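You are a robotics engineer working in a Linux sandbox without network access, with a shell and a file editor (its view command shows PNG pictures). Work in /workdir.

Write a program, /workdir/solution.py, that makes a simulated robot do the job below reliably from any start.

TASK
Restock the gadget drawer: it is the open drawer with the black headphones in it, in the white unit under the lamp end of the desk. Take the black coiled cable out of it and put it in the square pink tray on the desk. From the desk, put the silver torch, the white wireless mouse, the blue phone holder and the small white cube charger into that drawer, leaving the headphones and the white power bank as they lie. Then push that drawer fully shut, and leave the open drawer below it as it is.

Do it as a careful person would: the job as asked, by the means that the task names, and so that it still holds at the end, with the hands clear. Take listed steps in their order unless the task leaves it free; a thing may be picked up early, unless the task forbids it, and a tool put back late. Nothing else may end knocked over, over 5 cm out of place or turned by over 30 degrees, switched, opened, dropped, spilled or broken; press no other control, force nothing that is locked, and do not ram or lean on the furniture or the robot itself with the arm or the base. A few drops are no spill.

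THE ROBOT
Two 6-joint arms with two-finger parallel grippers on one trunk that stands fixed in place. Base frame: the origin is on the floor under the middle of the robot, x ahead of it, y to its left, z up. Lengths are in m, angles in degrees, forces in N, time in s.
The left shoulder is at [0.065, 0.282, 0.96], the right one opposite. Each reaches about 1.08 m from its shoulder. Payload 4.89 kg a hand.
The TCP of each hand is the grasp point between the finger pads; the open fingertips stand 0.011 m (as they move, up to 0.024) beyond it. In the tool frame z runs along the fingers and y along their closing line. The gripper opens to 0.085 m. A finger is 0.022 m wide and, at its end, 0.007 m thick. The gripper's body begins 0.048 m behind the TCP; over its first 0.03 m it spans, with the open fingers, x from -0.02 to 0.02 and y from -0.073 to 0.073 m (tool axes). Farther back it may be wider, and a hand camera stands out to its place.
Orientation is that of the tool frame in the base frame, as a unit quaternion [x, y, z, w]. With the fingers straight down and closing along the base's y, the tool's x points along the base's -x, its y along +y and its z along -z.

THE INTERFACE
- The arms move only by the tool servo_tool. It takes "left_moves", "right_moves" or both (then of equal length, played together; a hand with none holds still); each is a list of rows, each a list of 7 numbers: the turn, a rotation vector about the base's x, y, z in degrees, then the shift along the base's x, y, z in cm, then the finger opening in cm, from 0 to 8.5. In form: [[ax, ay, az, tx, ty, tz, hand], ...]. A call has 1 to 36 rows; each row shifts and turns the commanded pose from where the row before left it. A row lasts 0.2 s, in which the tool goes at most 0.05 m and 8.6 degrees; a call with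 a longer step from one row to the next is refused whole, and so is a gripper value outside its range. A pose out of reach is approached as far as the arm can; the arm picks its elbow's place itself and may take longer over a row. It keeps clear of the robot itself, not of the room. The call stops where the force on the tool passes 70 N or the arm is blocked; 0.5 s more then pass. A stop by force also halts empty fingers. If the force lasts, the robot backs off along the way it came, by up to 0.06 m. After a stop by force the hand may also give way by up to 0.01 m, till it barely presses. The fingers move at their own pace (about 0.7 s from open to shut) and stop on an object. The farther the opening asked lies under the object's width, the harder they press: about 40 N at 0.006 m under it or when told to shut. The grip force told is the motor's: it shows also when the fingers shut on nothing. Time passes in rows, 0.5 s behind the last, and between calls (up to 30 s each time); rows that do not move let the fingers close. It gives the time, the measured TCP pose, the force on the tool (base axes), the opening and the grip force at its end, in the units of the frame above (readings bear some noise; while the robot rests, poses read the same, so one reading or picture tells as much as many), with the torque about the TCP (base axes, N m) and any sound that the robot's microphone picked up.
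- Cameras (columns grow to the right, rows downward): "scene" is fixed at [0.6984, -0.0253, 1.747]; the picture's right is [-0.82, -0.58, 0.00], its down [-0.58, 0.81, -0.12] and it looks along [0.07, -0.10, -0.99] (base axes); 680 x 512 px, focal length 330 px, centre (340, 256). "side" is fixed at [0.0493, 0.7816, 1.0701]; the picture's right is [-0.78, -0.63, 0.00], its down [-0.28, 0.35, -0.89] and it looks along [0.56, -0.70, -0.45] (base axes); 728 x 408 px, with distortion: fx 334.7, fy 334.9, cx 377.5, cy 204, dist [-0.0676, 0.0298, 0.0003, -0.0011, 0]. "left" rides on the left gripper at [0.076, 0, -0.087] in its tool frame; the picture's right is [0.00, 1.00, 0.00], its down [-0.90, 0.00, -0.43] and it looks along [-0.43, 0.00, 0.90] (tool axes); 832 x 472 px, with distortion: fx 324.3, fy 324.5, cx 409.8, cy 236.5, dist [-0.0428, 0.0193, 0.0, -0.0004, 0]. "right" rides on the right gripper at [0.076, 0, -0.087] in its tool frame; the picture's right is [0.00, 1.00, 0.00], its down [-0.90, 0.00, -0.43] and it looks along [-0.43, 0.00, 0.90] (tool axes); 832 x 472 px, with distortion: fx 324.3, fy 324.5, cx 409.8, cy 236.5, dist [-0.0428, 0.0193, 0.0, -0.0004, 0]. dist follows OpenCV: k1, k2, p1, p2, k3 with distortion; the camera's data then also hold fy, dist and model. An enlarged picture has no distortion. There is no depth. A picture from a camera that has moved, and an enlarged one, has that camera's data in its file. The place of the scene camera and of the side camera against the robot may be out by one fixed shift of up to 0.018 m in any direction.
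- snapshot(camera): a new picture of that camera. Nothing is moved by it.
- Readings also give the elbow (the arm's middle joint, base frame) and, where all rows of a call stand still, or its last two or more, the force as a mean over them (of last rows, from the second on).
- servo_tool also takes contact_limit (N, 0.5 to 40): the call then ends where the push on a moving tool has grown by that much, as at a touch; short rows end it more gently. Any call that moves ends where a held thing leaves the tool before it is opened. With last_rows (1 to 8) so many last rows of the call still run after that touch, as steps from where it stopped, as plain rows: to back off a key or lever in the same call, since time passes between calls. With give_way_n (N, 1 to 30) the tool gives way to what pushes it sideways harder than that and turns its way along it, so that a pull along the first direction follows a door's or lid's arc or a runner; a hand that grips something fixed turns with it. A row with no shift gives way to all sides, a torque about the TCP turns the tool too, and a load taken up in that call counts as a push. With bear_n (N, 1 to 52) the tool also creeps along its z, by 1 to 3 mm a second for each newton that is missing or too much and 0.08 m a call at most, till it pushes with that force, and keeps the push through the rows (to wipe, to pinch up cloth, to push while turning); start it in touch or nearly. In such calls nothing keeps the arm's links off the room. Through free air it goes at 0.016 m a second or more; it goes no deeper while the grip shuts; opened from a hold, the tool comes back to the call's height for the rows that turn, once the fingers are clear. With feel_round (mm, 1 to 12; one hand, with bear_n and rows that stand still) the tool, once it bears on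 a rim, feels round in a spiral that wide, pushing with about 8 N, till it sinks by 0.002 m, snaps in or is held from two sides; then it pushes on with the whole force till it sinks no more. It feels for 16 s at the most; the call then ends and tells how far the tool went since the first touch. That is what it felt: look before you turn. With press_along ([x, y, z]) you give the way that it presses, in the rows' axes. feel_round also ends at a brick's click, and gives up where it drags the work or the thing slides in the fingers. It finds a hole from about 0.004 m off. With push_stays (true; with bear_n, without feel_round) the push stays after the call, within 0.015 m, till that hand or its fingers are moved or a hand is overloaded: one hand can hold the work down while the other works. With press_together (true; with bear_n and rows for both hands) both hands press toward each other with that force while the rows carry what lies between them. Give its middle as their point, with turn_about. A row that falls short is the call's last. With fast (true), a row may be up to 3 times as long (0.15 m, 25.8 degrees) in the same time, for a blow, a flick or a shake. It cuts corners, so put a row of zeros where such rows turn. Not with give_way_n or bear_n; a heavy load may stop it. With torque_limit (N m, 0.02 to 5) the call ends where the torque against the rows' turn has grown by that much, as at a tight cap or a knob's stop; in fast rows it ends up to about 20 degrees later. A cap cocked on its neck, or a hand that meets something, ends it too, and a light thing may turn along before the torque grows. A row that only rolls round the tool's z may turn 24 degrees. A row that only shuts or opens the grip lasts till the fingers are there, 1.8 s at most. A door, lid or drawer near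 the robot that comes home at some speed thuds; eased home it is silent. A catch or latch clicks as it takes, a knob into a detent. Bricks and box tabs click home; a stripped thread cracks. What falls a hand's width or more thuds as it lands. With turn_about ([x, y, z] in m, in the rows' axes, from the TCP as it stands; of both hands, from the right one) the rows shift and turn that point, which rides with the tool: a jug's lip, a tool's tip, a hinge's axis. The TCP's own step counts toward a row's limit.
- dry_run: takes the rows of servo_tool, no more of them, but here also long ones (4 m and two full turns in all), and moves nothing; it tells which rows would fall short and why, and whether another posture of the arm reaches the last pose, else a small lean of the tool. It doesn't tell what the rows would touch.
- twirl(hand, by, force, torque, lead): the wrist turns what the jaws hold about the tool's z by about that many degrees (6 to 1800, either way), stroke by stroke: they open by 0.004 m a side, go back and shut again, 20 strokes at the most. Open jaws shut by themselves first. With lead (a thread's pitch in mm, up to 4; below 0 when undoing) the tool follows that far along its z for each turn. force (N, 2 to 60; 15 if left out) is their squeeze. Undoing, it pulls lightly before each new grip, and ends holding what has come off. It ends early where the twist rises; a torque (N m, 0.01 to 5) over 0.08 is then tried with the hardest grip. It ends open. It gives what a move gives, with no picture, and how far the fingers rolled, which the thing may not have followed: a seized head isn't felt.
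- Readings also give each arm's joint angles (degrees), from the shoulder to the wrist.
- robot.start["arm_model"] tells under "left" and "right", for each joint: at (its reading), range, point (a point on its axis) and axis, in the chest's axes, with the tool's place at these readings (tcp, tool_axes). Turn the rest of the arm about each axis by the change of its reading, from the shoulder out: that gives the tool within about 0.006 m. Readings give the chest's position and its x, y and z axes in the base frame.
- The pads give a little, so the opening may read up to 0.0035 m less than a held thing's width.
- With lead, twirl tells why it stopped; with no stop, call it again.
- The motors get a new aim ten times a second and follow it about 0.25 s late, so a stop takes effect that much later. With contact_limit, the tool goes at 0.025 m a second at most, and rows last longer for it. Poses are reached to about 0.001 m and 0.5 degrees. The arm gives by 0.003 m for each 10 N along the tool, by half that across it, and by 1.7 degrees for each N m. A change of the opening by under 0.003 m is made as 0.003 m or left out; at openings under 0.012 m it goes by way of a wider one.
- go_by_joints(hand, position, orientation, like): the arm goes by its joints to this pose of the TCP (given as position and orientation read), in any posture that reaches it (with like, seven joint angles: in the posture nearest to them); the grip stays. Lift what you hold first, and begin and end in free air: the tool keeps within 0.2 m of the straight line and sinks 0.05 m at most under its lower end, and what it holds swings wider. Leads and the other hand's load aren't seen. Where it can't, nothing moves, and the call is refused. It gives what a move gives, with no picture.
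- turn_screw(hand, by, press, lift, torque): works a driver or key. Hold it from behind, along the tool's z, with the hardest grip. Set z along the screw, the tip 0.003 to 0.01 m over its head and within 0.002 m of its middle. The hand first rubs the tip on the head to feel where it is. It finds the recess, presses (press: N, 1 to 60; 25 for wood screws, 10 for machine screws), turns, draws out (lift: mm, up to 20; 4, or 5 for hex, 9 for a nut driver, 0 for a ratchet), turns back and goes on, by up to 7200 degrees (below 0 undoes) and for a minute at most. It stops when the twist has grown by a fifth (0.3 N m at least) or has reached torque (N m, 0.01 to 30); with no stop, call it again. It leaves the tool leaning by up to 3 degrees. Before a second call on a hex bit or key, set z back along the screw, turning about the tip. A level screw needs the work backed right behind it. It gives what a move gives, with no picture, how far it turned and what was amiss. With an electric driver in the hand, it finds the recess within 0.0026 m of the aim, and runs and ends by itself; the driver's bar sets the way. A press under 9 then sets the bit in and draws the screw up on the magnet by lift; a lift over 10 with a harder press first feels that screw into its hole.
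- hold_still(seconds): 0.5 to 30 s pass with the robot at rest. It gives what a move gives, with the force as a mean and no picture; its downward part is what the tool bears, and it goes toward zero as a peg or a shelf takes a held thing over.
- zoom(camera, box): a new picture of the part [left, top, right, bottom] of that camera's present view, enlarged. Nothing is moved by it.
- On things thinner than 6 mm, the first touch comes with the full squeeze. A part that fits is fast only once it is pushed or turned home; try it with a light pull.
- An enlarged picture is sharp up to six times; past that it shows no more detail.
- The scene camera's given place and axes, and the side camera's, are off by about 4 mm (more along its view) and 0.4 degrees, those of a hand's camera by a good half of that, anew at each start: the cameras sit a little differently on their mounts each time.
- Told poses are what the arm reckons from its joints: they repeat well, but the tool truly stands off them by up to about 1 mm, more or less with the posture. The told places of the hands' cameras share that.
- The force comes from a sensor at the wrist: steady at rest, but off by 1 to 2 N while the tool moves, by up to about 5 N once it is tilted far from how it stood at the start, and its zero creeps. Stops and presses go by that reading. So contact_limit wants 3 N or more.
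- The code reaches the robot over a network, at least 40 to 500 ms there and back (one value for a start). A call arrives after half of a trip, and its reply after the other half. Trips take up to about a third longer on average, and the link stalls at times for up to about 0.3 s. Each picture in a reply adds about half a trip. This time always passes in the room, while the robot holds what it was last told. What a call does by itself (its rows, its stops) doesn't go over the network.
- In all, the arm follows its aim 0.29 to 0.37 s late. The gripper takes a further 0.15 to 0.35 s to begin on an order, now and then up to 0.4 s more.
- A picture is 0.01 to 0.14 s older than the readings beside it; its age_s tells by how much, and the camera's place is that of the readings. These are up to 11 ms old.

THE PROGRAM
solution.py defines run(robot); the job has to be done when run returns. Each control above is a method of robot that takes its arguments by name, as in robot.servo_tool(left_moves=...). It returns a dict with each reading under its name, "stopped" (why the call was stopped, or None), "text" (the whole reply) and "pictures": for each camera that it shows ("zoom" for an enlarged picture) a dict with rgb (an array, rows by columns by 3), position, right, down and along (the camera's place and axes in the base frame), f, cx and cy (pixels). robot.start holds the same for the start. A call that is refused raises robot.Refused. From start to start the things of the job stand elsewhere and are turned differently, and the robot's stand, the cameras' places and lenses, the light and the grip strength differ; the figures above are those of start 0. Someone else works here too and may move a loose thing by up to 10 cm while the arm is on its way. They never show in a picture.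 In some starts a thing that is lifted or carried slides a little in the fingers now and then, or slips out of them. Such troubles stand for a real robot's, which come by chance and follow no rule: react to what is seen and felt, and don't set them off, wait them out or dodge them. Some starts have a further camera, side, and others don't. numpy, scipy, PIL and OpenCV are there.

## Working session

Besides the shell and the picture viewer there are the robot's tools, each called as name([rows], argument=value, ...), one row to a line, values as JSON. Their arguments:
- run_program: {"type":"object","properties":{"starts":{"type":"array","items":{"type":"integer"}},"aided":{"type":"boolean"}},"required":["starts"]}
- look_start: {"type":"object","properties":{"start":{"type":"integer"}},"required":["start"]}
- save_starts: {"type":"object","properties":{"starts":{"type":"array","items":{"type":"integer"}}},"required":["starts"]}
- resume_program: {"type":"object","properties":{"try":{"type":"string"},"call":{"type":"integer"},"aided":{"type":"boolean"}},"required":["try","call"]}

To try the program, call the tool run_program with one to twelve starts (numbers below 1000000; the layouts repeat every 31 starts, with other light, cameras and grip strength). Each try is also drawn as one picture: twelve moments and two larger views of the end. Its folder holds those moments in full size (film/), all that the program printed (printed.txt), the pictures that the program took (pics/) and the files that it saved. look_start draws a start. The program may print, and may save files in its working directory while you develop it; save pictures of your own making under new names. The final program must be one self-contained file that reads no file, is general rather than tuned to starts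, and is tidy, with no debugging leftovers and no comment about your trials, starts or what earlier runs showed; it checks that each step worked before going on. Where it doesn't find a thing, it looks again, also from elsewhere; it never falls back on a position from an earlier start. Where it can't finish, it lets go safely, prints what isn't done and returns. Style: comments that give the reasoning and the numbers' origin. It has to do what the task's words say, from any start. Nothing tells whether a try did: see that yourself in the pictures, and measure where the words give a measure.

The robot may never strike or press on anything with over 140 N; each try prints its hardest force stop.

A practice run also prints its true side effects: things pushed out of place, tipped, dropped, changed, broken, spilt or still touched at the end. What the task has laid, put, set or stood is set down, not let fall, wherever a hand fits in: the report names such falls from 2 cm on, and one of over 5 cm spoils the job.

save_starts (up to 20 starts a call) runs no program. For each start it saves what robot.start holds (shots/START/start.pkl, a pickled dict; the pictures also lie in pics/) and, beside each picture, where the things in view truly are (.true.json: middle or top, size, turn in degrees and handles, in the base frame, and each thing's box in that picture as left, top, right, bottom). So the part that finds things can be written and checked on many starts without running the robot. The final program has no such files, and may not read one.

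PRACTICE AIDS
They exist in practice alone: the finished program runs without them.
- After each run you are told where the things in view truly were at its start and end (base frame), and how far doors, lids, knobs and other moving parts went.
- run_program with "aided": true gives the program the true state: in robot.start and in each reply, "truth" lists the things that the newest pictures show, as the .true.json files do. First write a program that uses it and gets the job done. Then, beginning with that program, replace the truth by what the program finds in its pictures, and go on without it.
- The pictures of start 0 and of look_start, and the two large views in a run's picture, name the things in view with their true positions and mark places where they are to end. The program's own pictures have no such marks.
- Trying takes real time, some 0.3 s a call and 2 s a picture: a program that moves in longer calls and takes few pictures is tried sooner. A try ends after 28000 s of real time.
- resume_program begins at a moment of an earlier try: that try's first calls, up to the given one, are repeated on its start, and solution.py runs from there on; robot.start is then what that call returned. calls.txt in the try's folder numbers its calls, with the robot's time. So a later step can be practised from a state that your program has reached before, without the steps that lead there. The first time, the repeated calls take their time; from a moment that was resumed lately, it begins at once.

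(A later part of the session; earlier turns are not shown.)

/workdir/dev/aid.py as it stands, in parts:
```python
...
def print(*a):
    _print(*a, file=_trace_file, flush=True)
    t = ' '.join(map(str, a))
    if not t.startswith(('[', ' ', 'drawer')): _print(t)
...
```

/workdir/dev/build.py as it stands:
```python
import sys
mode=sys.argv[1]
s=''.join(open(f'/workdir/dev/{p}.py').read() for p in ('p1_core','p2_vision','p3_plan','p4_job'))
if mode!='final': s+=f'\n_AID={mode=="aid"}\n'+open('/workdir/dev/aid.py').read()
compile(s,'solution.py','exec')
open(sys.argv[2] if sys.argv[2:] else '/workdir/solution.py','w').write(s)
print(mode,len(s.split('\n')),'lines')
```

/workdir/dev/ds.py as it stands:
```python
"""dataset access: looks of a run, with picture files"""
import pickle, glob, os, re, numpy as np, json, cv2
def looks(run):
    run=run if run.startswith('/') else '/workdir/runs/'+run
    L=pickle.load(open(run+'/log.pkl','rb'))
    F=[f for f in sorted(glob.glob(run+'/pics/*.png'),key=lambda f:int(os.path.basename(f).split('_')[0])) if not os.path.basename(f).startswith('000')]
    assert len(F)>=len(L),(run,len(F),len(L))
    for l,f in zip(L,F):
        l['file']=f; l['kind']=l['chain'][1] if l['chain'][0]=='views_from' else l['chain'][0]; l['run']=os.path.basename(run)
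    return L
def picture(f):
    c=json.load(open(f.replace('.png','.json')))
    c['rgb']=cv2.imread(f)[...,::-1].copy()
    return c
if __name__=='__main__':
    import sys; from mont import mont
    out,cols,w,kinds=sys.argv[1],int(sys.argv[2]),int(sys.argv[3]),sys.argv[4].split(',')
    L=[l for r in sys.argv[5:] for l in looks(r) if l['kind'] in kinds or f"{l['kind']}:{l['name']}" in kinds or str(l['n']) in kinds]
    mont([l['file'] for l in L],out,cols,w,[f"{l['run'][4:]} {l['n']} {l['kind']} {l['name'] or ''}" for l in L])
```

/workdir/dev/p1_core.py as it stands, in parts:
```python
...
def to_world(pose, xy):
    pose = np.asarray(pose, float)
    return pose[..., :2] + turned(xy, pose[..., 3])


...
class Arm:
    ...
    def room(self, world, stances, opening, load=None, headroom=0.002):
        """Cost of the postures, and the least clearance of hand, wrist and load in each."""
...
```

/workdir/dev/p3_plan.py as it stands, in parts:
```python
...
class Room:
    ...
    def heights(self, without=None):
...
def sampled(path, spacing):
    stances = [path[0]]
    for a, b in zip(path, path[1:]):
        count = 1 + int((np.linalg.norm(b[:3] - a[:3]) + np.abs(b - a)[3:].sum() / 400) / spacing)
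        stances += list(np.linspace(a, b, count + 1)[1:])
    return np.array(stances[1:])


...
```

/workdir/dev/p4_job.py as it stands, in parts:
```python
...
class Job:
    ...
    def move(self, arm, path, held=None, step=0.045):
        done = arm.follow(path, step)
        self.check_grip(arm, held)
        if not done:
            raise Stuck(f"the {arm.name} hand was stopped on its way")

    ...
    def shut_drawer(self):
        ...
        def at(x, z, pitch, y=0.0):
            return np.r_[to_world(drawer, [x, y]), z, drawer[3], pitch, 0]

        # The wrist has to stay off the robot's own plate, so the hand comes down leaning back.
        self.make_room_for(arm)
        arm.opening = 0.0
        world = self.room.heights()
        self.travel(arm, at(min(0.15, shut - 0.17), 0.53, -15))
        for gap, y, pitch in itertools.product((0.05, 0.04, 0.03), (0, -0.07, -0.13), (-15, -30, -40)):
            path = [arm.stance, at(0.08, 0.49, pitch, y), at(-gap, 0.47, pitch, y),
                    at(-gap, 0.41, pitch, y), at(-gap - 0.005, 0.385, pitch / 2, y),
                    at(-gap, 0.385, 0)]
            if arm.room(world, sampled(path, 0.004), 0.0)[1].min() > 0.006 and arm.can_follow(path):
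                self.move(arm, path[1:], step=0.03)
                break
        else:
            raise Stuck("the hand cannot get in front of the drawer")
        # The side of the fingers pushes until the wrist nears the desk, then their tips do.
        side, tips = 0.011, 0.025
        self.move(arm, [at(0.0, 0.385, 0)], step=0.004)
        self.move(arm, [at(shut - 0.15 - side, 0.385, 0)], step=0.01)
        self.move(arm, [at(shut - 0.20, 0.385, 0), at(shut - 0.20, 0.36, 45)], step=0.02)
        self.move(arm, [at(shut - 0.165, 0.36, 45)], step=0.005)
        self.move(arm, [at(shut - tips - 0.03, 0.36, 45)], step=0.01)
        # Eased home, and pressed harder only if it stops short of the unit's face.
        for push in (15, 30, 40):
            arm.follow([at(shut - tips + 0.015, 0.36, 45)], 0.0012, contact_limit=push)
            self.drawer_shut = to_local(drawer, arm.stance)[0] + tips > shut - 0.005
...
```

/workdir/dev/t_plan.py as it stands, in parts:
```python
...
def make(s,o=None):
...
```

```bash
cd /workdir/dev; python3 - <<'E'
s=open('p4_job.py').read()
old=s[s.index("        for gap, y, pitch in itertools.product((0.05, 0.04, 0.03)"):s.index("            if arm.room(world, sampled(path, 0.004), 0.0)")]
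new='''        for lean, gap, y, pitch in itertools.product((0, -20), (0.05, 0.04, 0.03),
                                                     (0, -0.13, -0.19), (-15, -30, -40)):
            path = [arm.stance, at(0.08, 0.49, pitch, y), at(-gap, 0.47, pitch, y),
                    at(-gap, 0.41, pitch, y), at(-gap - 0.005, 0.385, pitch / 2 + lean / 2, y),
                    at(-gap + lean / 1500, 0.385, lean)]
'''
s=s.replace(old,new)
s=s.replace("self.move(arm, [at(0.0, 0.385, 0)], step=0.004)","self.move(arm, [at(0.0, 0.385, lean)], step=0.004)")
open('p4_job.py','w').write(s)
E
cat > t_push.py <<'E'
exec(open('/workdir/dev/t_plan.py').read().split("if __name__")[0])
for ox in (-0.12,-0.1,-0.05,0,0.05):
  for oy in (-.05,0,.05,.08):
    job=make(0,np.array([ox,oy,0])); arm=job.left; drawer=job.room.drawer; world=job.room.heights(); ok=[]
    def at(x, z, pitch, y=0.0): return np.r_[to_world(drawer, [x, y]), z, drawer[3], pitch, 0]
    for lean, gap, y, pitch in itertools.product((0,-20),(0.05, 0.04, 0.03), (0, -0.13,-.19), (-15, -30, -40)):
        path = [at(.15,.53,-15), at(0.08, 0.49, pitch, y), at(-gap, 0.47, pitch, y),at(-gap, 0.41, pitch, y), at(-gap - 0.005, 0.385, pitch / 2+lean/2, y),at(-gap+lean/1500, 0.385, lean)]
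        st=sampled(path,.004); c,r=arm.room(world,st,0.0)
        if r.min()>.006: ok.append((lean,gap,y,pitch,round(float(r.min()),3)))
        elif ox==-.1 and oy==.05 and y in(0,-.19) and pitch<-20 and lean: print('   ',gap,y,pitch,st[r.argmin()].round(3),c[r.argmin()],r.min())
    print(ox,oy,len(ok),ok[:4])
E
python3 t_push.py
```

```text
-0.12 -0.05 6 [(0, 0.05, -0.13, -40, 0.006), (0, 0.05, -0.19, -40, 0.019), (0, 0.04, -0.19, -40, 0.01), (-20, 0.05, 0, -40, 0.006)]
-0.12 0 0 []
-0.12 0.05 0 []
-0.12 0.08 0 []
-0.1 -0.05 15 [(0, 0.05, 0, -40, 0.006), (0, 0.05, -0.13, -30, 0.018), (0, 0.05, -0.13, -40, 0.006), (0, 0.05, -0.19, -30, 0.024)]
-0.1 0 7 [(0, 0.05, -0.13, -40, 0.006), (0, 0.05, -0.19, -30, 0.024), (0, 0.05, -0.19, -40, 0.017), (0, 0.04, -0.13, -30, 0.008)]
    0.05 0 -30 [  0.206   0.3     0.472   0.    -30.      0.   ] inf 0.0
    0.05 0 -40 [  0.178   0.3     0.385   0.    -21.111   0.   ] inf 0.0
    0.05 -0.19 -30 [  0.19   0.11   0.47   0.   -30.     0.  ] inf 0.0
    0.05 -0.19 -40 [  0.177   0.289   0.385   0.    -20.556   0.   ] inf 0.0
    0.04 0 -30 [  0.204   0.3     0.471   0.    -30.      0.   ] inf 0.0
    0.04 0 -40 [  0.199   0.3     0.406   0.    -38.462   0.   ] 0.0 0.0
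    0.04 -0.19 -30 [  0.187   0.3     0.385   0.    -20.      0.   ] inf 0.0
    0.04 -0.19 -40 [  0.196   0.11    0.391   0.    -32.308   0.   ] 0.0 0.0
    0.03 0 -30 [  0.208   0.3     0.397   0.    -27.5     0.   ] 0.0 0.0
    0.03 0 -40 [  0.209   0.3     0.406   0.    -38.462   0.   ] 0.0 0.0
    0.03 -0.19 -30 [  0.205   0.11    0.385   0.    -25.      0.   ] 0.0 0.0
    0.03 -0.19 -40 [  0.206   0.11    0.391   0.    -32.308   0.   ] 0.0 0.0
-0.1 0.05 0 []
-0.1 0.08 0 []
-0.05 -0.05 21 [(0, 0.05, 0, -30, 0.018), (0, 0.05, 0, -40, 0.006), (0, 0.05, -0.13, -30, 0.018), (0, 0.05, -0.13, -40, 0.006)]
-0.05 0 19 [(0, 0.05, 0, -30, 0.018), (0, 0.05, 0, -40, 0.006), (0, 0.05, -0.13, -30, 0.018), (0, 0.05, -0.13, -40, 0.006)]
-0.05 0.05 18 [(0, 0.05, 0, -30, 0.018), (0, 0.05, 0, -40, 0.006), (0, 0.05, -0.13, -30, 0.018), (0, 0.05, -0.13, -40, 0.006)]
-0.05 0.08 12 [(0, 0.04, 0, -30, 0.008), (0, 0.04, -0.13, -30, 0.008), (0, 0.04, -0.19, -30, 0.014), (0, 0.04, -0.19, -40, 0.01)]
0 -0.05 32 [(0, 0.05, 0, -15, 0.028), (0, 0.05, 0, -30, 0.018), (0, 0.05, 0, -40, 0.006), (0, 0.05, -0.13, -15, 0.028)]
0 0 32 [(0, 0.05, 0, -15, 0.028), (0, 0.05, 0, -30, 0.018), (0, 0.05, 0, -40, 0.006), (0, 0.05, -0.13, -15, 0.028)]
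0 0.05 32 [(0, 0.05, 0, -15, 0.028), (0, 0.05, 0, -30, 0.018), (0, 0.05, 0, -40, 0.006), (0, 0.05, -0.13, -15, 0.028)]
0 0.08 32 [(0, 0.05, 0, -15, 0.028), (0, 0.05, 0, -30, 0.018), (0, 0.05, 0, -40, 0.006), (0, 0.05, -0.13, -15, 0.028)]
0.05 -0.05 32 [(0, 0.05, 0, -15, 0.028), (0, 0.05, 0, -30, 0.018), (0, 0.05, 0, -40, 0.006), (0, 0.05, -0.13, -15, 0.028)]
0.05 0 32 [(0, 0.05, 0, -15, 0.028), (0, 0.05, 0, -30, 0.018), (0, 0.05, 0, -40, 0.006), (0, 0.05, -0.13, -15, 0.028)]
0.05 0.05 32 [(0, 0.05, 0, -15, 0.028), (0, 0.05, 0, -30, 0.018), (0, 0.05, 0, -40, 0.006), (0, 0.05, -0.13, -15, 0.028)]
0.05 0.08 32 [(0, 0.05, 0, -15, 0.028), (0, 0.05, 0, -30, 0.018), (0, 0.05, 0, -40, 0.006), (0, 0.05, -0.13, -15, 0.028)]
```

```bash
cd /workdir/dev; python3 - <<'E'
s=open('p4_job.py').read()
old=s[s.index("        for lean, gap, y, pitch in itertools.product"):s.index("            if arm.room(world, sampled(path, 0.004), 0.0)")]
new='''        for gap, y, pitch in itertools.product((0.05, 0.04, 0.03), (0, -0.13, -0.19), (-15, -30, -40)):
            path = [arm.stance, at(0.08, 0.49, pitch, y), at(-gap, 0.47, pitch, y),
                    at(-gap, 0.41, pitch, y), at(-gap - 0.005, 0.385, pitch / 2, y),
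                    at(-gap, 0.385, 0)]
'''
s=s.replace(old,new)
s=s.replace("self.move(arm, [at(0.0, 0.385, lean)], step=0.004)","self.move(arm, [at(0.0, 0.385, 0)], step=0.004)")
open('p4_job.py','w').write(s)
E
cd ..; python3 dev/build.py aid
```

```text
aid 1100 lines
```

run_program(starts=[2,14,15,16,17,18,19,20,21], aided=true)

```text
start 2: the program ran to its end; ended at 321 s after 165 calls; force stops 0; side effects: none; picture: runs/012_start2/film.png
truly, at the start (base frame, m): coiled cable middle [0.419, 0.314, 0.294], turned -140.0 degrees; pink tray top [0.775, -0.07, 0.737], turned -90.0 degrees; torch middle [0.718, -0.43, 0.756], turned -156.0 degrees; inside of the left unit middle drawer top [0.525, 0.25, 0.287], turned -90.0 degrees; white wireless mouse middle [0.715, -0.2, 0.751], turned -90.0 degrees; blue phone holder middle [0.695, 0.041, 0.745], turned -95.0 degrees; small white charger middle [0.898, -0.019, 0.747], turned 24.0 degrees; left unit middle drawer middle [0.508, 0.25, 0.331], slid to 0.41 (shut 0.0, open 0.42); wireless mouse scroll wheel middle [0.715, -0.227, 0.756], turned to 0.0 degrees (shut 0.0, open 360.0); sticky notes middle [0.74, 0.33, 0.739], turned -82.0 degrees; lid middle [0.89, 0.36, 0.944], turned -90.0 degrees; marker pen middle [0.77, 0.19, 0.743], turned -20.0 degrees; pink tray middle [0.775, -0.07, 0.749], turned -90.0 degrees; water bottle middle [0.89, 0.36, 0.84], turned -90.0 degrees; mug middle [0.95, 0.25, 0.781], turned 50.0 degrees
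truly, at the end (base frame, m): coiled cable middle [0.783, -0.071, 0.745], turned 144.0 degrees; pink tray top [0.775, -0.07, 0.737], turned -90.0 degrees; torch middle [0.783, 0.317, 0.309], turned 0.0 degrees; white wireless mouse middle [0.901, 0.251, 0.304], turned 0.0 degrees; blue phone holder middle [0.778, 0.256, 0.298], turned -90.0 degrees; small white charger middle [0.886, 0.179, 0.3], turned 0.0 degrees; left unit middle drawer middle [0.918, 0.25, 0.331], slid to -0.0 (shut 0.0, open 0.42); sticky notes middle [0.74, 0.33, 0.739], turned -82.0 degrees
truly, parts that move: left unit middle drawer slides from 0 (shut) to 420 (open) mm: 410 at the start, -0 to 410 on the way, -0 at the end; wireless mouse scroll wheel turns from 0 (shut) to 360 (open) degrees: 0 at the start, 0 to 0 on the way, -0 at the end; tester key slides from 0 (shut) to 2 (open) mm: -0 at the start, -0 to -0 on the way, -0 at the end; battery charger switch slides from 0 (shut) to 12 (open) mm: 0 at the start, 0 to 0 on the way, 0 at the end; watch band box lid turns from 0 (shut) to 170 (open) degrees: -0 at the start, -0 to -0 on the way, -0 at the end; left unit second drawer slides from 0 (shut) to 420 (open) mm: 401.3 at the start, 401.3 to 401.3 on the way, 401.3 at the end; left unit top drawer slides from 0 (shut) to 420 (open) mm: 0 at the start, 0 to 0 on the way, 0 at the end; waste bin bail turns from 0 (shut) to 120 (open) degrees: -0 at the start, -0 to -0 on the way, -0 at the end
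The drawer is restocked and shut.

start 14: the program ran to its end; ended at 326 s after 165 calls; force stops 0; side effects: none; picture: runs/012_start14/film.png
truly, at the start (base frame, m): coiled cable middle [0.463, 0.367, 0.294], turned 32.0 degrees; pink tray top [0.825, -0.02, 0.737], turned -90.0 degrees; torch middle [0.837, -0.464, 0.756], turned -33.0 degrees; inside of the left unit middle drawer top [0.575, 0.3, 0.287], turned -90.0 degrees; white wireless mouse middle [0.782, -0.188, 0.751], turned 67.0 degrees; blue phone holder middle [0.819, 0.157, 0.745], turned -41.0 degrees; small white charger middle [0.712, 0.262, 0.747], turned -126.0 degrees; left unit middle drawer middle [0.558, 0.3, 0.331], slid to 0.41 (shut 0.0, open 0.42); lid middle [0.94, 0.41, 0.944], turned -90.0 degrees; sticky notes middle [0.79, 0.38, 0.739], turned -82.0 degrees; wireless mouse scroll wheel middle [0.792, -0.163, 0.756], turned to 0.0 degrees (shut 0.0, open 360.0); marker pen middle [0.82, 0.24, 0.743], turned -20.0 degrees; water bottle middle [0.94, 0.41, 0.84], turned -90.0 degrees; pink tray middle [0.825, -0.02, 0.749], turned -90.0 degrees
truly, at the end (base frame, m): coiled cable middle [0.819, -0.01, 0.745], turned 13.0 degrees; pink tray top [0.825, -0.02, 0.737], turned -90.0 degrees; torch middle [0.834, 0.368, 0.309], turned -1.0 degrees; white wireless mouse middle [0.945, 0.299, 0.304], turned 178.0 degrees; blue phone holder middle [0.831, 0.306, 0.298], turned -90.0 degrees; small white charger middle [0.939, 0.228, 0.3], turned -180.0 degrees; left unit middle drawer middle [0.968, 0.3, 0.331], slid to -0.0 (shut 0.0, open 0.42)
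truly, parts that move: left unit middle drawer slides from 0 (shut) to 420 (open) mm: 410 at the start, -0 to 410 on the way, -0 at the end; wireless mouse scroll wheel turns from 0 (shut) to 360 (open) degrees: 0 at the start, 0 to 0 on the way, 0 at the end; tester key slides from 0 (shut) to 2 (open) mm: -0 at the start, -0 to -0 on the way, -0 at the end; battery charger switch slides from 0 (shut) to 12 (open) mm: 0 at the start, 0 to 0 on the way, 0 at the end; left unit second drawer slides from 0 (shut) to 420 (open) mm: 401.3 at the start, 401.3 to 401.3 on the way, 401.3 at the end; left unit top drawer slides from 0 (shut) to 420 (open) mm: 0 at the start, 0 to 0 on the way, 0 at the end; waste bin bail turns from 0 (shut) to 120 (open) degrees: -0 at the start, -0 to -0 on the way, -0 at the end; left unit fourth drawer slides from 0 (shut) to 420 (open) mm: 0 at the start, 0 to 0 on the way, 0 at the end
The drawer is restocked and shut.

start 15: the program ran to its end; ended at 435 s after 207 calls; force stops 0; side effects: none; picture: runs/012_start15/film.png
truly, at the start (base frame, m): coiled cable middle [0.424, 0.295, 0.294], turned -147.0 degrees; pink tray top [0.825, -0.12, 0.737], turned -90.0 degrees; torch middle [0.798, -0.293, 0.756], turned 35.0 degrees; inside of the left unit middle drawer top [0.575, 0.2, 0.287], turned -90.0 degrees; white wireless mouse middle [0.722, -0.454, 0.751], turned 80.0 degrees; blue phone holder middle [0.752, 0.023, 0.745], turned 20.0 degrees; small white charger middle [0.713, -0.067, 0.747], turned 106.0 degrees; left unit middle drawer middle [0.558, 0.2, 0.331], slid to 0.41 (shut 0.0, open 0.42); wireless mouse scroll wheel middle [0.727, -0.428, 0.756], turned to 0.0 degrees (shut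 0.0, open 360.0); sticky notes middle [0.79, 0.28, 0.739], turned -82.0 degrees; pink tray middle [0.825, -0.12, 0.749], turned -90.0 degrees; lid middle [0.94, 0.31, 0.944], turned -90.0 degrees; marker pen middle [0.82, 0.14, 0.743], turned -20.0 degrees; water bottle middle [0.94, 0.31, 0.84], turned -90.0 degrees
truly, at the end (base frame, m): coiled cable middle [0.831, -0.102, 0.745], turned 162.0 degrees; pink tray top [0.825, -0.12, 0.737], turned -90.0 degrees; torch middle [0.849, 0.268, 0.309], turned 0.0 degrees; white wireless mouse middle [0.961, 0.193, 0.304], turned -1.0 degrees; blue phone holder middle [0.838, 0.207, 0.298], turned -91.0 degrees; small white charger middle [0.957, 0.092, 0.3], turned -91.0 degrees; left unit middle drawer middle [0.968, 0.2, 0.331], slid to -0.0 (shut 0.0, open 0.42)
truly, parts that move: left unit middle drawer slides from 0 (shut) to 420 (open) mm: 410 at the start, -0 to 410 on the way, -0 at the end; wireless mouse scroll wheel turns from 0 (shut) to 360 (open) degrees: 0 at the start, 0 to 0 on the way, 0 at the end; tester key slides from 0 (shut) to 2 (open) mm: -0 at the start, -0 to -0 on the way, -0 at the end; battery charger switch slides from 0 (shut) to 12 (open) mm: 0 at the start, 0 to 0 on the way, 0 at the end; left unit second drawer slides from 0 (shut) to 420 (open) mm: 401.3 at the start, 401.3 to 401.3 on the way, 401.3 at the end; waste bin bail turns from 0 (shut) to 120 (open) degrees: -0 at the start, -0 to -0 on the way, -0 at the end; left unit top drawer slides from 0 (shut) to 420 (open) mm: 0 at the start, 0 to 0 on the way, 0 at the end; left unit fourth drawer slides from 0 (shut) to 420 (open) mm: 0 at the start, 0 to 0 on the way, 0 at the end
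The drawer is restocked and shut.

start 16: the program ran to its end; ended at 315 s after 164 calls; force stops 0; side effects: none; picture: runs/012_start16/film.png
truly, at the start (base frame, m): coiled cable middle [0.5, 0.339, 0.294], turned -38.0 degrees; pink tray top [0.875, -0.02, 0.737], turned -90.0 degrees; torch middle [0.941, -0.227, 0.756], turned -49.0 degrees; inside of the left unit middle drawer top [0.625, 0.3, 0.287], turned -90.0 degrees; white wireless mouse middle [0.791, -0.185, 0.751], turned -43.0 degrees; blue phone holder middle [0.761, 0.086, 0.745], turned 86.0 degrees; small white charger middle [0.837, 0.124, 0.747], turned -23.0 degrees; left unit middle drawer middle [0.608, 0.3, 0.331], slid to 0.41 (shut 0.0, open 0.42); wireless mouse scroll wheel middle [0.811, -0.204, 0.756], turned to 0.0 degrees (shut 0.0, open 360.0); sticky notes middle [0.84, 0.38, 0.739], turned -82.0 degrees; pink tray middle [0.875, -0.02, 0.749], turned -90.0 degrees; lid middle [0.99, 0.41, 0.944], turned -90.0 degrees
truly, at the end (base frame, m): coiled cable middle [0.881, -0.022, 0.745], turned 149.0 degrees; pink tray top [0.875, -0.02, 0.737], turned -90.0 degrees; torch middle [0.913, 0.369, 0.309], turned 0.0 degrees; white wireless mouse middle [0.994, 0.289, 0.304], turned -1.0 degrees; blue phone holder middle [0.88, 0.306, 0.298], turned 180.0 degrees; small white charger middle [1.003, 0.191, 0.3], turned -90.0 degrees; left unit middle drawer middle [1.018, 0.3, 0.331], slid to 0.0 (shut 0.0, open 0.42)
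truly, parts that move: left unit middle drawer slides from 0 (shut) to 420 (open) mm: 410 at the start, -0 to 410 on the way, 0 at the end; wireless mouse scroll wheel turns from 0 (shut) to 360 (open) degrees: 0 at the start, 0 to 0 on the way, 0 at the end; tester key slides from 0 (shut) to 2 (open) mm: -0 at the start, -0 to -0 on the way, -0 at the end; battery charger switch slides from 0 (shut) to 12 (open) mm: 0 at the start, 0 to 0 on the way, 0 at the end; left unit second drawer slides from 0 (shut) to 420 (open) mm: 401.3 at the start, 401.3 to 401.3 on the way, 401.3 at the end; left unit top drawer slides from 0 (shut) to 420 (open) mm: 0 at the start, 0 to 0 on the way, 0 at the end; waste bin bail turns from 0 (shut) to 120 (open) degrees: -0 at the start, -0 to -0 on the way, -0 at the end; left unit fourth drawer slides from 0 (shut) to 420 (open) mm: 0 at the start, 0 to 0 on the way, 0 at the end
The drawer is restocked and shut.

start 17: the program ran to its end; ended at 412 s after 199 calls; force stops 0; side effects: none; picture: runs/012_start17/film.png
truly, at the start (base frame, m): coiled cable middle [0.419, 0.317, 0.294], turned -153.0 degrees; pink tray top [0.875, -0.07, 0.737], turned -90.0 degrees; torch middle [0.879, -0.472, 0.756], turned -30.0 degrees; inside of the left unit middle drawer top [0.625, 0.25, 0.287], turned -90.0 degrees; white wireless mouse middle [0.778, -0.235, 0.751], turned 75.0 degrees; blue phone holder middle [0.786, 0.085, 0.745], turned -10.0 degrees; small white charger middle [0.948, 0.116, 0.747], turned -97.0 degrees; left unit middle drawer middle [0.608, 0.25, 0.331], slid to 0.41 (shut 0.0, open 0.42); wireless mouse scroll wheel middle [0.785, -0.209, 0.756], turned to 0.0 degrees (shut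 0.0, open 360.0); sticky notes middle [0.84, 0.33, 0.739], turned -82.0 degrees; pink tray middle [0.875, -0.07, 0.749], turned -90.0 degrees; marker pen middle [0.87, 0.19, 0.743], turned -20.0 degrees
truly, at the end (base frame, m): coiled cable middle [0.868, -0.068, 0.745], turned -36.0 degrees; pink tray top [0.875, -0.07, 0.737], turned -90.0 degrees; torch middle [0.897, 0.316, 0.309], turned 0.0 degrees; white wireless mouse middle [1.003, 0.249, 0.304], turned 177.0 degrees; blue phone holder middle [0.882, 0.256, 0.298], turned -89.0 degrees; small white charger middle [0.998, 0.142, 0.3], turned -90.0 degrees; left unit middle drawer middle [1.018, 0.25, 0.331], slid to -0.0 (shut 0.0, open 0.42)
truly, parts that move: left unit middle drawer slides from 0 (shut) to 420 (open) mm: 410 at the start, -0 to 410 on the way, -0 at the end; wireless mouse scroll wheel turns from 0 (shut) to 360 (open) degrees: 0 at the start, 0 to 0.1 on the way, 0.1 at the end; tester key slides from 0 (shut) to 2 (open) mm: -0 at the start, -0 to -0 on the way, -0 at the end; battery charger switch slides from 0 (shut) to 12 (open) mm: 0 at the start, 0 to 0 on the way, 0 at the end; left unit second drawer slides from 0 (shut) to 420 (open) mm: 401.3 at the start, 401.3 to 401.3 on the way, 401.3 at the end; waste bin bail turns from 0 (shut) to 120 (open) degrees: -0 at the start, -0 to -0 on the way, -0 at the end; left unit top drawer slides from 0 (shut) to 420 (open) mm: 0 at the start, 0 to 0 on the way, 0 at the end; left unit fourth drawer slides from 0 (shut) to 420 (open) mm: 0 at the start, 0 to 0 on the way, 0 at the end
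the white wireless mouse slipped out of the fingers; trying again
The drawer is restocked and shut.

start 18: the program ran to its end; ended at 784 s after 515 calls; force stops 0; side effects: marker was pushed out of place; torch was dropped, not set down; torch was let fall 5 cm into its place; picture: runs/012_start18/film.png
truly, at the start (base frame, m): coiled cable middle [0.47, 0.28, 0.294], turned -40.0 degrees; pink tray top [0.875, -0.12, 0.737], turned -90.0 degrees; torch middle [0.946, -0.382, 0.756], turned 67.0 degrees; inside of the left unit middle drawer top [0.625, 0.2, 0.287], turned -90.0 degrees; white wireless mouse middle [0.789, -0.393, 0.751], turned 147.0 degrees; blue phone holder middle [0.779, 0.004, 0.745], turned 57.0 degrees; small white charger middle [0.93, 0.047, 0.747], turned 136.0 degrees; left unit middle drawer middle [0.608, 0.2, 0.331], slid to 0.41 (shut 0.0, open 0.42); sticky notes middle [0.84, 0.28, 0.739], turned -82.0 degrees; lid middle [0.99, 0.31, 0.944], turned -90.0 degrees; wireless mouse scroll wheel middle [0.767, -0.378, 0.756], turned to 0.0 degrees (shut 0.0, open 360.0); water bottle middle [0.99, 0.31, 0.84], turned -90.0 degrees; marker pen middle [0.87, 0.14, 0.743], turned -20.0 degrees; pink tray middle [0.875, -0.12, 0.749], turned -90.0 degrees; mug middle [1.05, 0.2, 0.781], turned 50.0 degrees
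truly, at the end (base frame, m): coiled cable middle [0.877, -0.121, 0.745], turned 144.0 degrees; pink tray top [0.875, -0.12, 0.737], turned -90.0 degrees; torch middle [0.858, 0.127, 0.753], turned -22.0 degrees; inside of the left unit middle drawer top [0.625, 0.2, 0.287], turned -90.0 degrees; white wireless mouse middle [0.578, 0.199, 0.304], turned -1.0 degrees; blue phone holder middle [0.464, 0.205, 0.298], turned -90.0 degrees; small white charger middle [0.572, 0.128, 0.3], turned -180.0 degrees; left unit middle drawer middle [0.608, 0.2, 0.331], slid to 0.4098 (shut 0.0, open 0.42)
truly, parts that move: left unit middle drawer slides from 0 (shut) to 420 (open) mm: 410 at the start, 409.8 to 410 on the way, 409.8 at the end; wireless mouse scroll wheel turns from 0 (shut) to 360 (open) degrees: 0 at the start, -0.2 to 0 on the way, -0.2 at the end; tester key slides from 0 (shut) to 2 (open) mm: -0 at the start, -0 to -0 on the way, -0 at the end; battery charger switch slides from 0 (shut) to 12 (open) mm: 0 at the start, 0 to 0 on the way, 0 at the end; left unit second drawer slides from 0 (shut) to 420 (open) mm: 401.3 at the start, 401.3 to 401.3 on the way, 401.3 at the end; lavalier microphone box lid turns from 0 (shut) to 170 (open) degrees: -0 at the start, -0 to -0 on the way, -0 at the end; waste bin bail turns from 0 (shut) to 120 (open) degrees: -0 at the start, -0 to -0 on the way, -0 at the end; left unit top drawer slides from 0 (shut) to 420 (open) mm: 0 at the start, 0 to 0 on the way, 0 at the end
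the silver torch slipped out of the fingers; trying again
neither arm can take the silver torch where it lies; trying again
neither arm can take the silver torch where it lies; trying again
neither arm can take the silver torch where it lies; trying again
neither arm can take the silver torch where it lies; trying again
neither arm can take the silver torch where it lies; trying again
neither arm can take the silver torch where it lies; trying again
neither arm can take the silver torch where it lies; trying again
neither arm can take the silver torch where it lies; trying again
the white wireless mouse slipped out of the fingers; trying again
neither arm can take the silver torch where it lies; trying again
neither arm can take the silver torch where it lies; trying again
neither arm can take the silver torch where it lies; trying again
neither arm can take the silver torch where it lies; trying again
neither arm can take the silver torch where it lies; trying again
neither arm can take the silver torch where it lies; trying again
neither arm can take the silver torch where it lies; trying again
neither arm can take the silver torch where it lies; trying again
neither arm can take the silver torch where it lies; trying again
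neither arm can take the silver torch where it lies; trying again
Not done: the silver torch is not in the drawer; the drawer is not shut

start 19: the program ran to its end; ended at 347 s after 165 calls; force stops 0; side effects: none; picture: runs/012_start19/film.png
truly, at the start (base frame, m): coiled cable middle [0.441, 0.325, 0.294], turned 25.0 degrees; pink tray top [0.875, -0.02, 0.737], turned -90.0 degrees; torch middle [0.84, -0.445, 0.756], turned 169.0 degrees; inside of the left unit middle drawer top [0.625, 0.3, 0.287], turned -90.0 degrees; white wireless mouse middle [0.815, -0.15, 0.751], turned -90.0 degrees; blue phone holder middle [0.859, 0.111, 0.745], turned 90.0 degrees; small white charger middle [0.934, 0.093, 0.747], turned -157.0 degrees; left unit middle drawer middle [0.608, 0.3, 0.331], slid to 0.41 (shut 0.0, open 0.42); wireless mouse scroll wheel middle [0.815, -0.177, 0.756], turned to 0.0 degrees (shut 0.0, open 360.0); sticky notes middle [0.84, 0.38, 0.739], turned -82.0 degrees; lid middle [0.99, 0.41, 0.944], turned -90.0 degrees; marker pen middle [0.87, 0.24, 0.743], turned -20.0 degrees; pink tray middle [0.875, -0.02, 0.749], turned -90.0 degrees
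truly, at the end (base frame, m): coiled cable middle [0.884, -0.02, 0.745], turned 144.0 degrees; pink tray top [0.875, -0.02, 0.737], turned -90.0 degrees; torch middle [0.904, 0.366, 0.309], turned 179.0 degrees; white wireless mouse middle [1.009, 0.299, 0.304], turned -2.0 degrees; blue phone holder middle [0.887, 0.306, 0.298], turned -179.0 degrees; small white charger middle [1.001, 0.421, 0.3], turned 1.0 degrees; left unit middle drawer middle [1.018, 0.3, 0.331], slid to 0.0 (shut 0.0, open 0.42)
truly, parts that move: left unit middle drawer slides from 0 (shut) to 420 (open) mm: 410 at the start, -0 to 410 on the way, 0 at the end; wireless mouse scroll wheel turns from 0 (shut) to 360 (open) degrees: 0 at the start, 0 to 0 on the way, -0 at the end; tester key slides from 0 (shut) to 2 (open) mm: -0 at the start, -0 to -0 on the way, -0 at the end; battery charger switch slides from 0 (shut) to 12 (open) mm: 0 at the start, 0 to 0 on the way, 0 at the end; left unit second drawer slides from 0 (shut) to 420 (open) mm: 401.3 at the start, 401.3 to 401.3 on the way, 401.3 at the end; lavalier microphone box lid turns from 0 (shut) to 170 (open) degrees: -0 at the start, -0 to -0 on the way, -0 at the end; waste bin bail turns from 0 (shut) to 120 (open) degrees: -0 at the start, -0 to -0 on the way, -0 at the end; left unit top drawer slides from 0 (shut) to 420 (open) mm: 0 at the start, 0 to 0 on the way, 0 at the end
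The drawer is restocked and shut.

start 20: the program ran to its end; ended at 504 s after 264 calls; force stops 0; side effects: none; picture: runs/012_start20/film.png
truly, at the start (base frame, m): coiled cable middle [0.482, 0.295, 0.294], turned 125.0 degrees; pink tray top [0.825, -0.07, 0.737], turned -90.0 degrees; torch middle [0.865, -0.53, 0.756], turned -33.0 degrees; inside of the left unit middle drawer top [0.575, 0.25, 0.287], turned -90.0 degrees; white wireless mouse middle [0.738, -0.221, 0.751], turned -82.0 degrees; blue phone holder middle [0.726, 0.097, 0.745], turned 167.0 degrees; small white charger middle [0.823, 0.095, 0.747], turned -29.0 degrees; left unit middle drawer middle [0.558, 0.25, 0.331], slid to 0.41 (shut 0.0, open 0.42); wireless mouse scroll wheel middle [0.742, -0.248, 0.756], turned to 0.0 degrees (shut 0.0, open 360.0); pink tray middle [0.825, -0.07, 0.749], turned -90.0 degrees; sticky notes middle [0.79, 0.33, 0.739], turned -82.0 degrees; marker pen middle [0.82, 0.19, 0.743], turned -20.0 degrees; lid middle [0.94, 0.36, 0.944], turned -90.0 degrees; water bottle middle [0.94, 0.36, 0.84], turned -90.0 degrees
truly, at the end (base frame, m): coiled cable middle [0.828, -0.065, 0.745], turned -143.0 degrees; pink tray top [0.827, -0.068, 0.737], turned -90.0 degrees; torch middle [0.833, 0.315, 0.309], turned -1.0 degrees; white wireless mouse middle [0.949, 0.251, 0.304], turned 0.0 degrees; blue phone holder middle [0.807, 0.245, 0.298], turned -90.0 degrees; small white charger middle [0.938, 0.178, 0.3], turned 0.0 degrees; left unit middle drawer middle [0.968, 0.25, 0.331], slid to 0.0 (shut 0.0, open 0.42)
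truly, parts that move: left unit middle drawer slides from 0 (shut) to 420 (open) mm: 410 at the start, -0 to 410 on the way, 0 at the end; wireless mouse scroll wheel turns from 0 (shut) to 360 (open) degrees: 0 at the start, 0 to 0 on the way, -0 at the end; tester key slides from 0 (shut) to 2 (open) mm: -0 at the start, -0 to -0 on the way, -0 at the end; battery charger switch slides from 0 (shut) to 12 (open) mm: 0 at the start, 0 to 0 on the way, 0 at the end; left unit second drawer slides from 0 (shut) to 420 (open) mm: 401.3 at the start, 401.3 to 401.3 on the way, 401.3 at the end; lavalier microphone box lid turns from 0 (shut) to 170 (open) degrees: -0 at the start, -0 to -0 on the way, -0 at the end; waste bin bail turns from 0 (shut) to 120 (open) degrees: -0 at the start, -0 to -0 on the way, -0 at the end; left unit top drawer slides from 0 (shut) to 420 (open) mm: 0 at the start, 0 to 0 on the way, 0 at the end
the silver torch slipped out of the fingers; trying again
the white wireless mouse slipped out of the fingers; trying again
no free place was found for the blue phone holder; trying again
The drawer is restocked and shut.

start 21: the program ran to its end; ended at 427 s after 235 calls; force stops 0; side effects: none; picture: runs/012_start21/film.png
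truly, at the start (base frame, m): coiled cable middle [0.485, 0.263, 0.294], turned -68.0 degrees; pink tray top [0.875, -0.12, 0.737], turned -90.0 degrees; torch middle [0.902, -0.537, 0.756], turned 22.0 degrees; inside of the left unit middle drawer top [0.625, 0.2, 0.287], turned -90.0 degrees; white wireless mouse middle [0.89, -0.343, 0.751], turned -119.0 degrees; blue phone holder middle [0.765, -0.005, 0.745], turned -45.0 degrees; small white charger middle [0.999, -0.011, 0.747], turned -155.0 degrees; left unit middle drawer middle [0.608, 0.2, 0.331], slid to 0.41 (shut 0.0, open 0.42); lid middle [0.99, 0.31, 0.944], turned -90.0 degrees; sticky notes middle [0.84, 0.28, 0.739], turned -82.0 degrees; water bottle middle [0.99, 0.31, 0.84], turned -90.0 degrees; wireless mouse scroll wheel middle [0.877, -0.367, 0.756], turned to 0.0 degrees (shut 0.0, open 360.0); pink tray middle [0.875, -0.12, 0.749], turned -90.0 degrees; marker pen middle [0.87, 0.14, 0.743], turned -20.0 degrees
truly, at the end (base frame, m): coiled cable middle [0.881, -0.117, 0.745], turned 149.0 degrees; pink tray top [0.875, -0.12, 0.737], turned -90.0 degrees; torch middle [0.883, 0.268, 0.309], turned 0.0 degrees; white wireless mouse middle [0.998, 0.2, 0.304], turned 0.0 degrees; blue phone holder middle [0.878, 0.206, 0.298], turned -90.0 degrees; small white charger middle [0.996, 0.091, 0.3], turned -90.0 degrees; left unit middle drawer middle [1.018, 0.2, 0.331], slid to 0.0 (shut 0.0, open 0.42)
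truly, parts that move: left unit middle drawer slides from 0 (shut) to 420 (open) mm: 410 at the start, -0 to 410 on the way, 0 at the end; wireless mouse scroll wheel turns from 0 (shut) to 360 (open) degrees: 0 at the start, -0.1 to 0 on the way, -0.1 at the end; tester key slides from 0 (shut) to 2 (open) mm: -0 at the start, -0 to -0 on the way, -0 at the end; battery charger switch slides from 0 (shut) to 12 (open) mm: 0 at the start, 0 to 0 on the way, 0 at the end; left unit second drawer slides from 0 (shut) to 420 (open) mm: 401.3 at the start, 401.3 to 401.3 on the way, 401.3 at the end; waste bin bail turns from 0 (shut) to 120 (open) degrees: -0 at the start, -0 to -0 on the way, -0 at the end; left unit top drawer slides from 0 (shut) to 420 (open) mm: 0 at the start, 0 to 0 on the way, 0 at the end; left unit fourth drawer slides from 0 (shut) to 420 (open) mm: 0 at the start, 0 to 0 on the way, 0 at the end
the white wireless mouse slipped out of the fingers; trying again
The drawer is restocked and shut.
```

```bash
cd /workdir/runs; for s in 18 20; do echo == $s; head -40 012_start$s/trace.txt | cut -c1-330; done
```

```text
== 18
drawer [0.34  0.2   0.287 0.   ] 0.41
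[39] t=51.6 take cable left stance [0.46  0.262 0.318] [-10. -28.  -0.] open 0.037 w 0.013 cost 2.0 gripw 0.0115
      in hand off by [-0.0032  0.0012 -0.002  -5.9307] tilt 0
[49] t=72.1 bring cable True
[59] t=94.0 take torch right stance [ 0.945 -0.384  0.763] [67. 21.  0.] open 0.054 w 0.03 cost 0.7 gripw 0.0295
      in hand off by [ 0.0005  0.002  -0.0005 -0.8611] tilt 4
[78] t=129.6 take torch left stance [0.848 0.042 0.762] [-41.   7.   0.] open 0.054 w 0.03 cost 0.2 gripw 0.0295
   [80] t=131.8 left at [0.8317, 0.1425, 0.8159] F [-0.1, 0.4, 0.1] w 0.0173 | stopped in row 7 (left hand): the held thing left the tool; the commanded pose is now the measu []
the silver torch slipped out of the fingers; trying again
      TILTED torch {'name': 'torch', 'centre': [0.858, 0.127, 0.753], 'size': [0.167, 0.044, 0.044], 'yaw': -22.0, 'tilt': 72, 'foot_top_z': [0.721, 0.785], 'handles': [[0.835, 0.132, 0.752]]}
neither arm can take the silver torch where it lies; trying again
      TILTED torch {'name': 'torch', 'centre': [0.858, 0.127, 0.753], 'size': [0.167, 0.044, 0.044], 'yaw': -22.0, 'tilt': 72, 'foot_top_z': [0.721, 0.785], 'handles': [[0.835, 0.132, 0.752]]}
neither arm can take the silver torch where it lies; trying again
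      TILTED torch {'name': 'torch', 'centre': [0.858, 0.127, 0.753], 'size': [0.167, 0.044, 0.044], 'yaw': -22.0, 'tilt': 72, 'foot_top_z': [0.721, 0.785], 'handles': [[0.835, 0.132, 0.752]]}
neither arm can take the silver torch where it lies; trying again
      TILTED torch {'name': 'torch', 'centre': [0.858, 0.127, 0.753], 'size': [0.167, 0.044, 0.044], 'yaw': -22.0, 'tilt': 72, 'foot_top_z': [0.721, 0.785], 'handles': [[0.835, 0.132, 0.752]]}
neither arm can take the silver torch where it lies; trying again
      TILTED torch {'name': 'torch', 'centre': [0.858, 0.127, 0.753], 'size': [0.167, 0.044, 0.044], 'yaw': -22.0, 'tilt': 72, 'foot_top_z': [0.721, 0.785], 'handles': [[0.835, 0.132, 0.752]]}
neither arm can take the silver torch where it lies; trying again
      TILTED torch {'name': 'torch', 'centre': [0.858, 0.127, 0.753], 'size': [0.167, 0.044, 0.044], 'yaw': -22.0, 'tilt': 72, 'foot_top_z': [0.721, 0.785], 'handles': [[0.835, 0.132, 0.752]]}
neither arm can take the silver torch where it lies; trying again
      TILTED torch {'name': 'torch', 'centre': [0.858, 0.127, 0.753], 'size': [0.167, 0.044, 0.044], 'yaw': -22.0, 'tilt': 72, 'foot_top_z': [0.721, 0.785], 'handles': [[0.835, 0.132, 0.752]]}
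neither arm can take the silver torch where it lies; trying again
      TILTED torch {'name': 'torch', 'centre': [0.858, 0.127, 0.753], 'size': [0.167, 0.044, 0.044], 'yaw': -22.0, 'tilt': 72, 'foot_top_z': [0.721, 0.785], 'handles': [[0.835, 0.132, 0.752]]}
neither arm can take the silver torch where it lies; trying again
[234] t=344.6 bring torch False
      TILTED torch {'name': 'torch', 'centre': [0.858, 0.127, 0.753], 'size': [0.167, 0.044, 0.044], 'yaw': -22.0, 'tilt': 72, 'foot_top_z': [0.721, 0.785], 'handles': [[0.835, 0.132, 0.752]]}
   [242] t=357.8 right at [0.7899, -0.3938, 0.8087] F [0.1, -0.3, -0.5] w 0.0473 | stopped in row 6 (right hand): the held thing left the tool; the commanded pose is now the meas []
the white wireless mouse slipped out of the fingers; trying again
      TILTED torch {'name': 'torch', 'centre': [0.858, 0.127, 0.753], 'size': [0.167, 0.044, 0.044], 'yaw': -22.0, 'tilt': 72, 'foot_top_z': [0.721, 0.785], 'handles': [[0.835, 0.132, 0.752]]}
      TILTED torch {'name': 'torch', 'centre': [0.858, 0.127, 0.753], 'size': [0.167, 0.044, 0.044], 'yaw': -22.0, 'tilt': 72, 'foot_top_z': [0.721, 0.785], 'handles': [[0.835, 0.132, 0.752]]}
[271] t=400.8 take mouse right stance [ 0.786 -0.394  0.759] [-40.  14.  -0.] open 0.084 w 0.06 cost 0.3 gripw 0.0587
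      TILTED torch {'name': 'torch', 'centre': [0.858, 0.127, 0.753], 'size': [0.167, 0.044, 0.044], 'yaw': -22.0, 'tilt': 72, 'foot_top_z': [0.721, 0.785], 'handles': [[0.835, 0.132, 0.752]]}
      TILTED torch {'name': 'torch', 'centre': [0.858, 0.127, 0.753], 'size': [0.167, 0.044, 0.044], 'yaw': -22.0, 'tilt': 72, 'foot_top_z': [0.721, 0.785], 'handles': [[0.835, 0.132, 0.752]]}
      TILTED torch {'name': 'torch', 'centre': [0.858, 0.127, 0.753], 'size': [0.167, 0.044, 0.044], 'yaw': -22.0, 'tilt': 72, 'foot_top_z': [0.721, 0.785], 'handles': [[0.835, 0.132, 0.752]]}
[290] t=436.1 take mouse left stance [0.862 0.015 0.761] [-121.    0.    7.] open 0.084 w 0.06 cost 0.8 gripw 0.0587
      TILTED torch {'name': 'torch', 'centre': [0.858, 0.127, 0.753], 'size': [0.167, 0.044, 0.044], 'yaw': -22.0, 'tilt': 72, 'foot_top_z': [0.721, 0.785], 'handles': [[0.835, 0.132, 0.752]]}
      in hand off by [ 0.0005 -0.0001 -0.001  -0.8376] tilt 7
      TILTED torch {'name': 'torch', 'centre': [0.858, 0.127, 0.753], 'size': [0.167, 0.044, 0.044], 'yaw': -22.0, 'tilt': 72, 'foot_top_z': [0.721, 0.785], 'handles': [[0.835, 0.132, 0.752]]}
[300] t=455.3 bring mouse True
== 20
drawer [0.29  0.25  0.287 0.   ] 0.41
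      moved after the hover look: cable [  0.482   0.295   0.287 125.   ] [  0.41    0.29    0.287 128.   ]
      seen elsewhere: cable [  0.482   0.295   0.287 125.   ] -> [  0.41    0.29    0.287 128.   ] tilt 0
[51] t=71.1 take cable left stance [0.435 0.301 0.315] [-22.   0.   0.] open 0.037 w 0.013 cost 0.7 gripw 0.0136
      in hand off by [ 0.0024  0.0015 -0.0014  2.9724] tilt 0
[61] t=92.2 bring cable True
[71] t=113.3 take torch right stance [ 0.865 -0.53   0.762] [-33.  -0.  -0.] open 0.054 w 0.03 cost 0.0 gripw 0.0296
   [90] t=151.5 left at [0.7902, 0.0393, 0.8119] F [-0.8, 0.0, -0.1] w 0.0171 | stopped in row 6 (left hand): the held thing left the tool; the commanded pose is now the measu []
the silver torch slipped out of the fingers; trying again
[124] t=205.0 take torch left stance [0.787 0.038 0.762] [-0.  0.  0.] open 0.047 w 0.03 cost 3.0 gripw 0.0296
      in hand off by [ 0.      0.0007 -0.0008 -1.0005] tilt 4
[134] t=225.7 bring torch True
[142] t=244.4 take mouse left stance [ 0.737 -0.215  0.759] [-82.  14.   0.] open 0.084 w 0.06 cost 0.3 gripw 0.06
   [144] t=247.2 left at [0.7589, -0.0452, 0.8145] F [-0.6, -0.6, -0.1] w 0.0473 | stopped in row 8 (left hand): the held thing left the tool; the commanded pose is now the measu []
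the white wireless mouse slipped out of the fingers; trying again
[176] t=300.3 take mouse left stance [ 0.711 -0.175  0.756] [-79.   0.  -0.] open 0.084 w 0.06 cost 0.0 gripw 0.0609
[186] t=321.3 bring mouse True
[194] t=338.1 take holder left stance [0.726 0.097 0.76 ] [-13.  -0.   0.] open 0.070 w 0.046 cost 0.0 gripw 0.0461
      in hand off by [ 0.0003 -0.0005 -0.0062  0.0616] tilt 1
      in hand off by [ 0.0001  0.0008 -0.0108 -0.0198] tilt 1
      in hand off by [-0.0001 -0.0016 -0.0108 -0.1819] tilt 1
      in hand off by [-0.0002  0.0003 -0.0109  0.3046] tilt 0
no free place was found for the blue phone holder; trying again
[227] t=411.4 bring holder True
[235] t=427.4 take charger left stance [0.829 0.092 0.761] [-29.   0.  -0.] open 0.052 w 0.028 cost 0.0 gripw 0.0281
      in hand off by [ 0.0004  0.     -0.0067  0.1562] tilt 1
[244] t=445.8 bring charger True
[250] t=458.8 bring cable True
[250] t=458.8 bring torch True
[250] t=458.8 bring mouse True
[250] t=458.8 bring holder True
[250] t=458.8 bring charger True
   [260] t=493.8 left at [0.6753, 0.2497, 0.3593] F [-2.4, -1.6, -0.3] w 0.0 | stopped in row 32 (left hand): the force on the tool changed by as much as was asked; the comma ['heard: thud']
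drawer now [('left unit middle drawer', 0.0), ('watch band box lid', -0.0), ('left unit second drawer', 0.4013)]
[262] t=497.3 shut_drawer 
The drawer is restocked and shut.
```

```bash
cd /workdir/runs; for s in 15 17 19 21; do echo == $s; grep -v "take \|bring\|drawer now" 012_start$s/trace.txt | cut -c1-260; done
```

```text
== 15
drawer [0.29  0.2   0.287 0.   ] 0.41
      in hand off by [-0.0002  0.0022  0.0008  0.0022] tilt 1
   [203] t=423.6 left at [0.6754, 0.2009, 0.3605] F [-1.4, -1.5, -0.3] w 0.0 | stopped in row 32 (left hand): the force on the tool changed by as much as was asked; the comma ['heard: thud']
[205] t=427.2 shut_drawer 
The drawer is restocked and shut.
== 17
drawer [0.34  0.25  0.287 0.   ] 0.41
      in hand off by [-0.0034  0.0014  0.     -5.0739] tilt 1
   [99] t=191.4 left at [0.7729, -0.2332, 0.8168] F [-0.3, 0.1, -0.4] w 0.0471 | stopped in row 6 (left hand): the held thing left the tool; the commanded pose is now the measu []
the white wireless mouse slipped out of the fingers; trying again
      in hand off by [ 0.0008 -0.001  -0.0069 -3.059 ] tilt 4
      in hand off by [-0.003  -0.0005 -0.0004  0.1969] tilt 0
   [195] t=400.4 left at [0.7258, 0.2504, 0.3611] F [-0.5, 0.9, -0.7] w 0.0 | stopped in row 32 (left hand): the force on the tool changed by as much as was asked; the comma ['heard: thud']
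[197] t=404.0 shut_drawer 
The drawer is restocked and shut.
== 19
drawer [0.34  0.3   0.287 0.   ] 0.41
      in hand off by [ 0.0021  0.0004 -0.0006 -1.3397] tilt 6
   [161] t=335.7 left at [0.7254, 0.2999, 0.3596] F [-1.6, -2.0, 1.0] w 0.0 | stopped in row 32 (left hand): the force on the tool changed by as much as was asked; the comma ['heard: thud']
[163] t=339.2 shut_drawer 
The drawer is restocked and shut.
== 21
drawer [0.34  0.2   0.287 0.   ] 0.41
      in hand off by [-0.0029  0.0025  0.0006 -1.6604] tilt 3
      in hand off by [-0.0002  0.0001 -0.0005  0.3273] tilt 5
   [98] t=169.9 right at [0.8921, -0.3381, 0.8058] F [0.0, 0.5, -0.9] w 0.0471 | stopped in row 6 (right hand): the held thing left the tool; the commanded pose is now the meas []
the white wireless mouse slipped out of the fingers; trying again
      in hand off by [-0.0023 -0.0004 -0.0039  0.1485] tilt 1
   [231] t=416.8 left at [0.7256, 0.2002, 0.36] F [0.2, -0.1, 0.5] w 0.0 | stopped in row 32 (left hand): the force on the tool changed by as much as was asked; the comma ['heard: thud']
[233] t=420.1 shut_drawer 
The drawer is restocked and shut.
```

```bash
cd /workdir/dev; python3 ds.py ../v/a.png 3 660 find_furniture,survey_desk,survey_drawer,work 012_start14; python3 ds.py ../v/b.png 4 500 look_again,approach,lay,release,shut_drawer 012_start14; python3 -c "
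import ds
L=ds.looks('012_start18')
print([(l['n'],l['kind']) for l in L if 78<l['n']<100])"
```

```text
[(87, 'survey_desk'), (90, 'survey_desk'), (95, 'survey_desk'), (98, 'survey_desk')]
```

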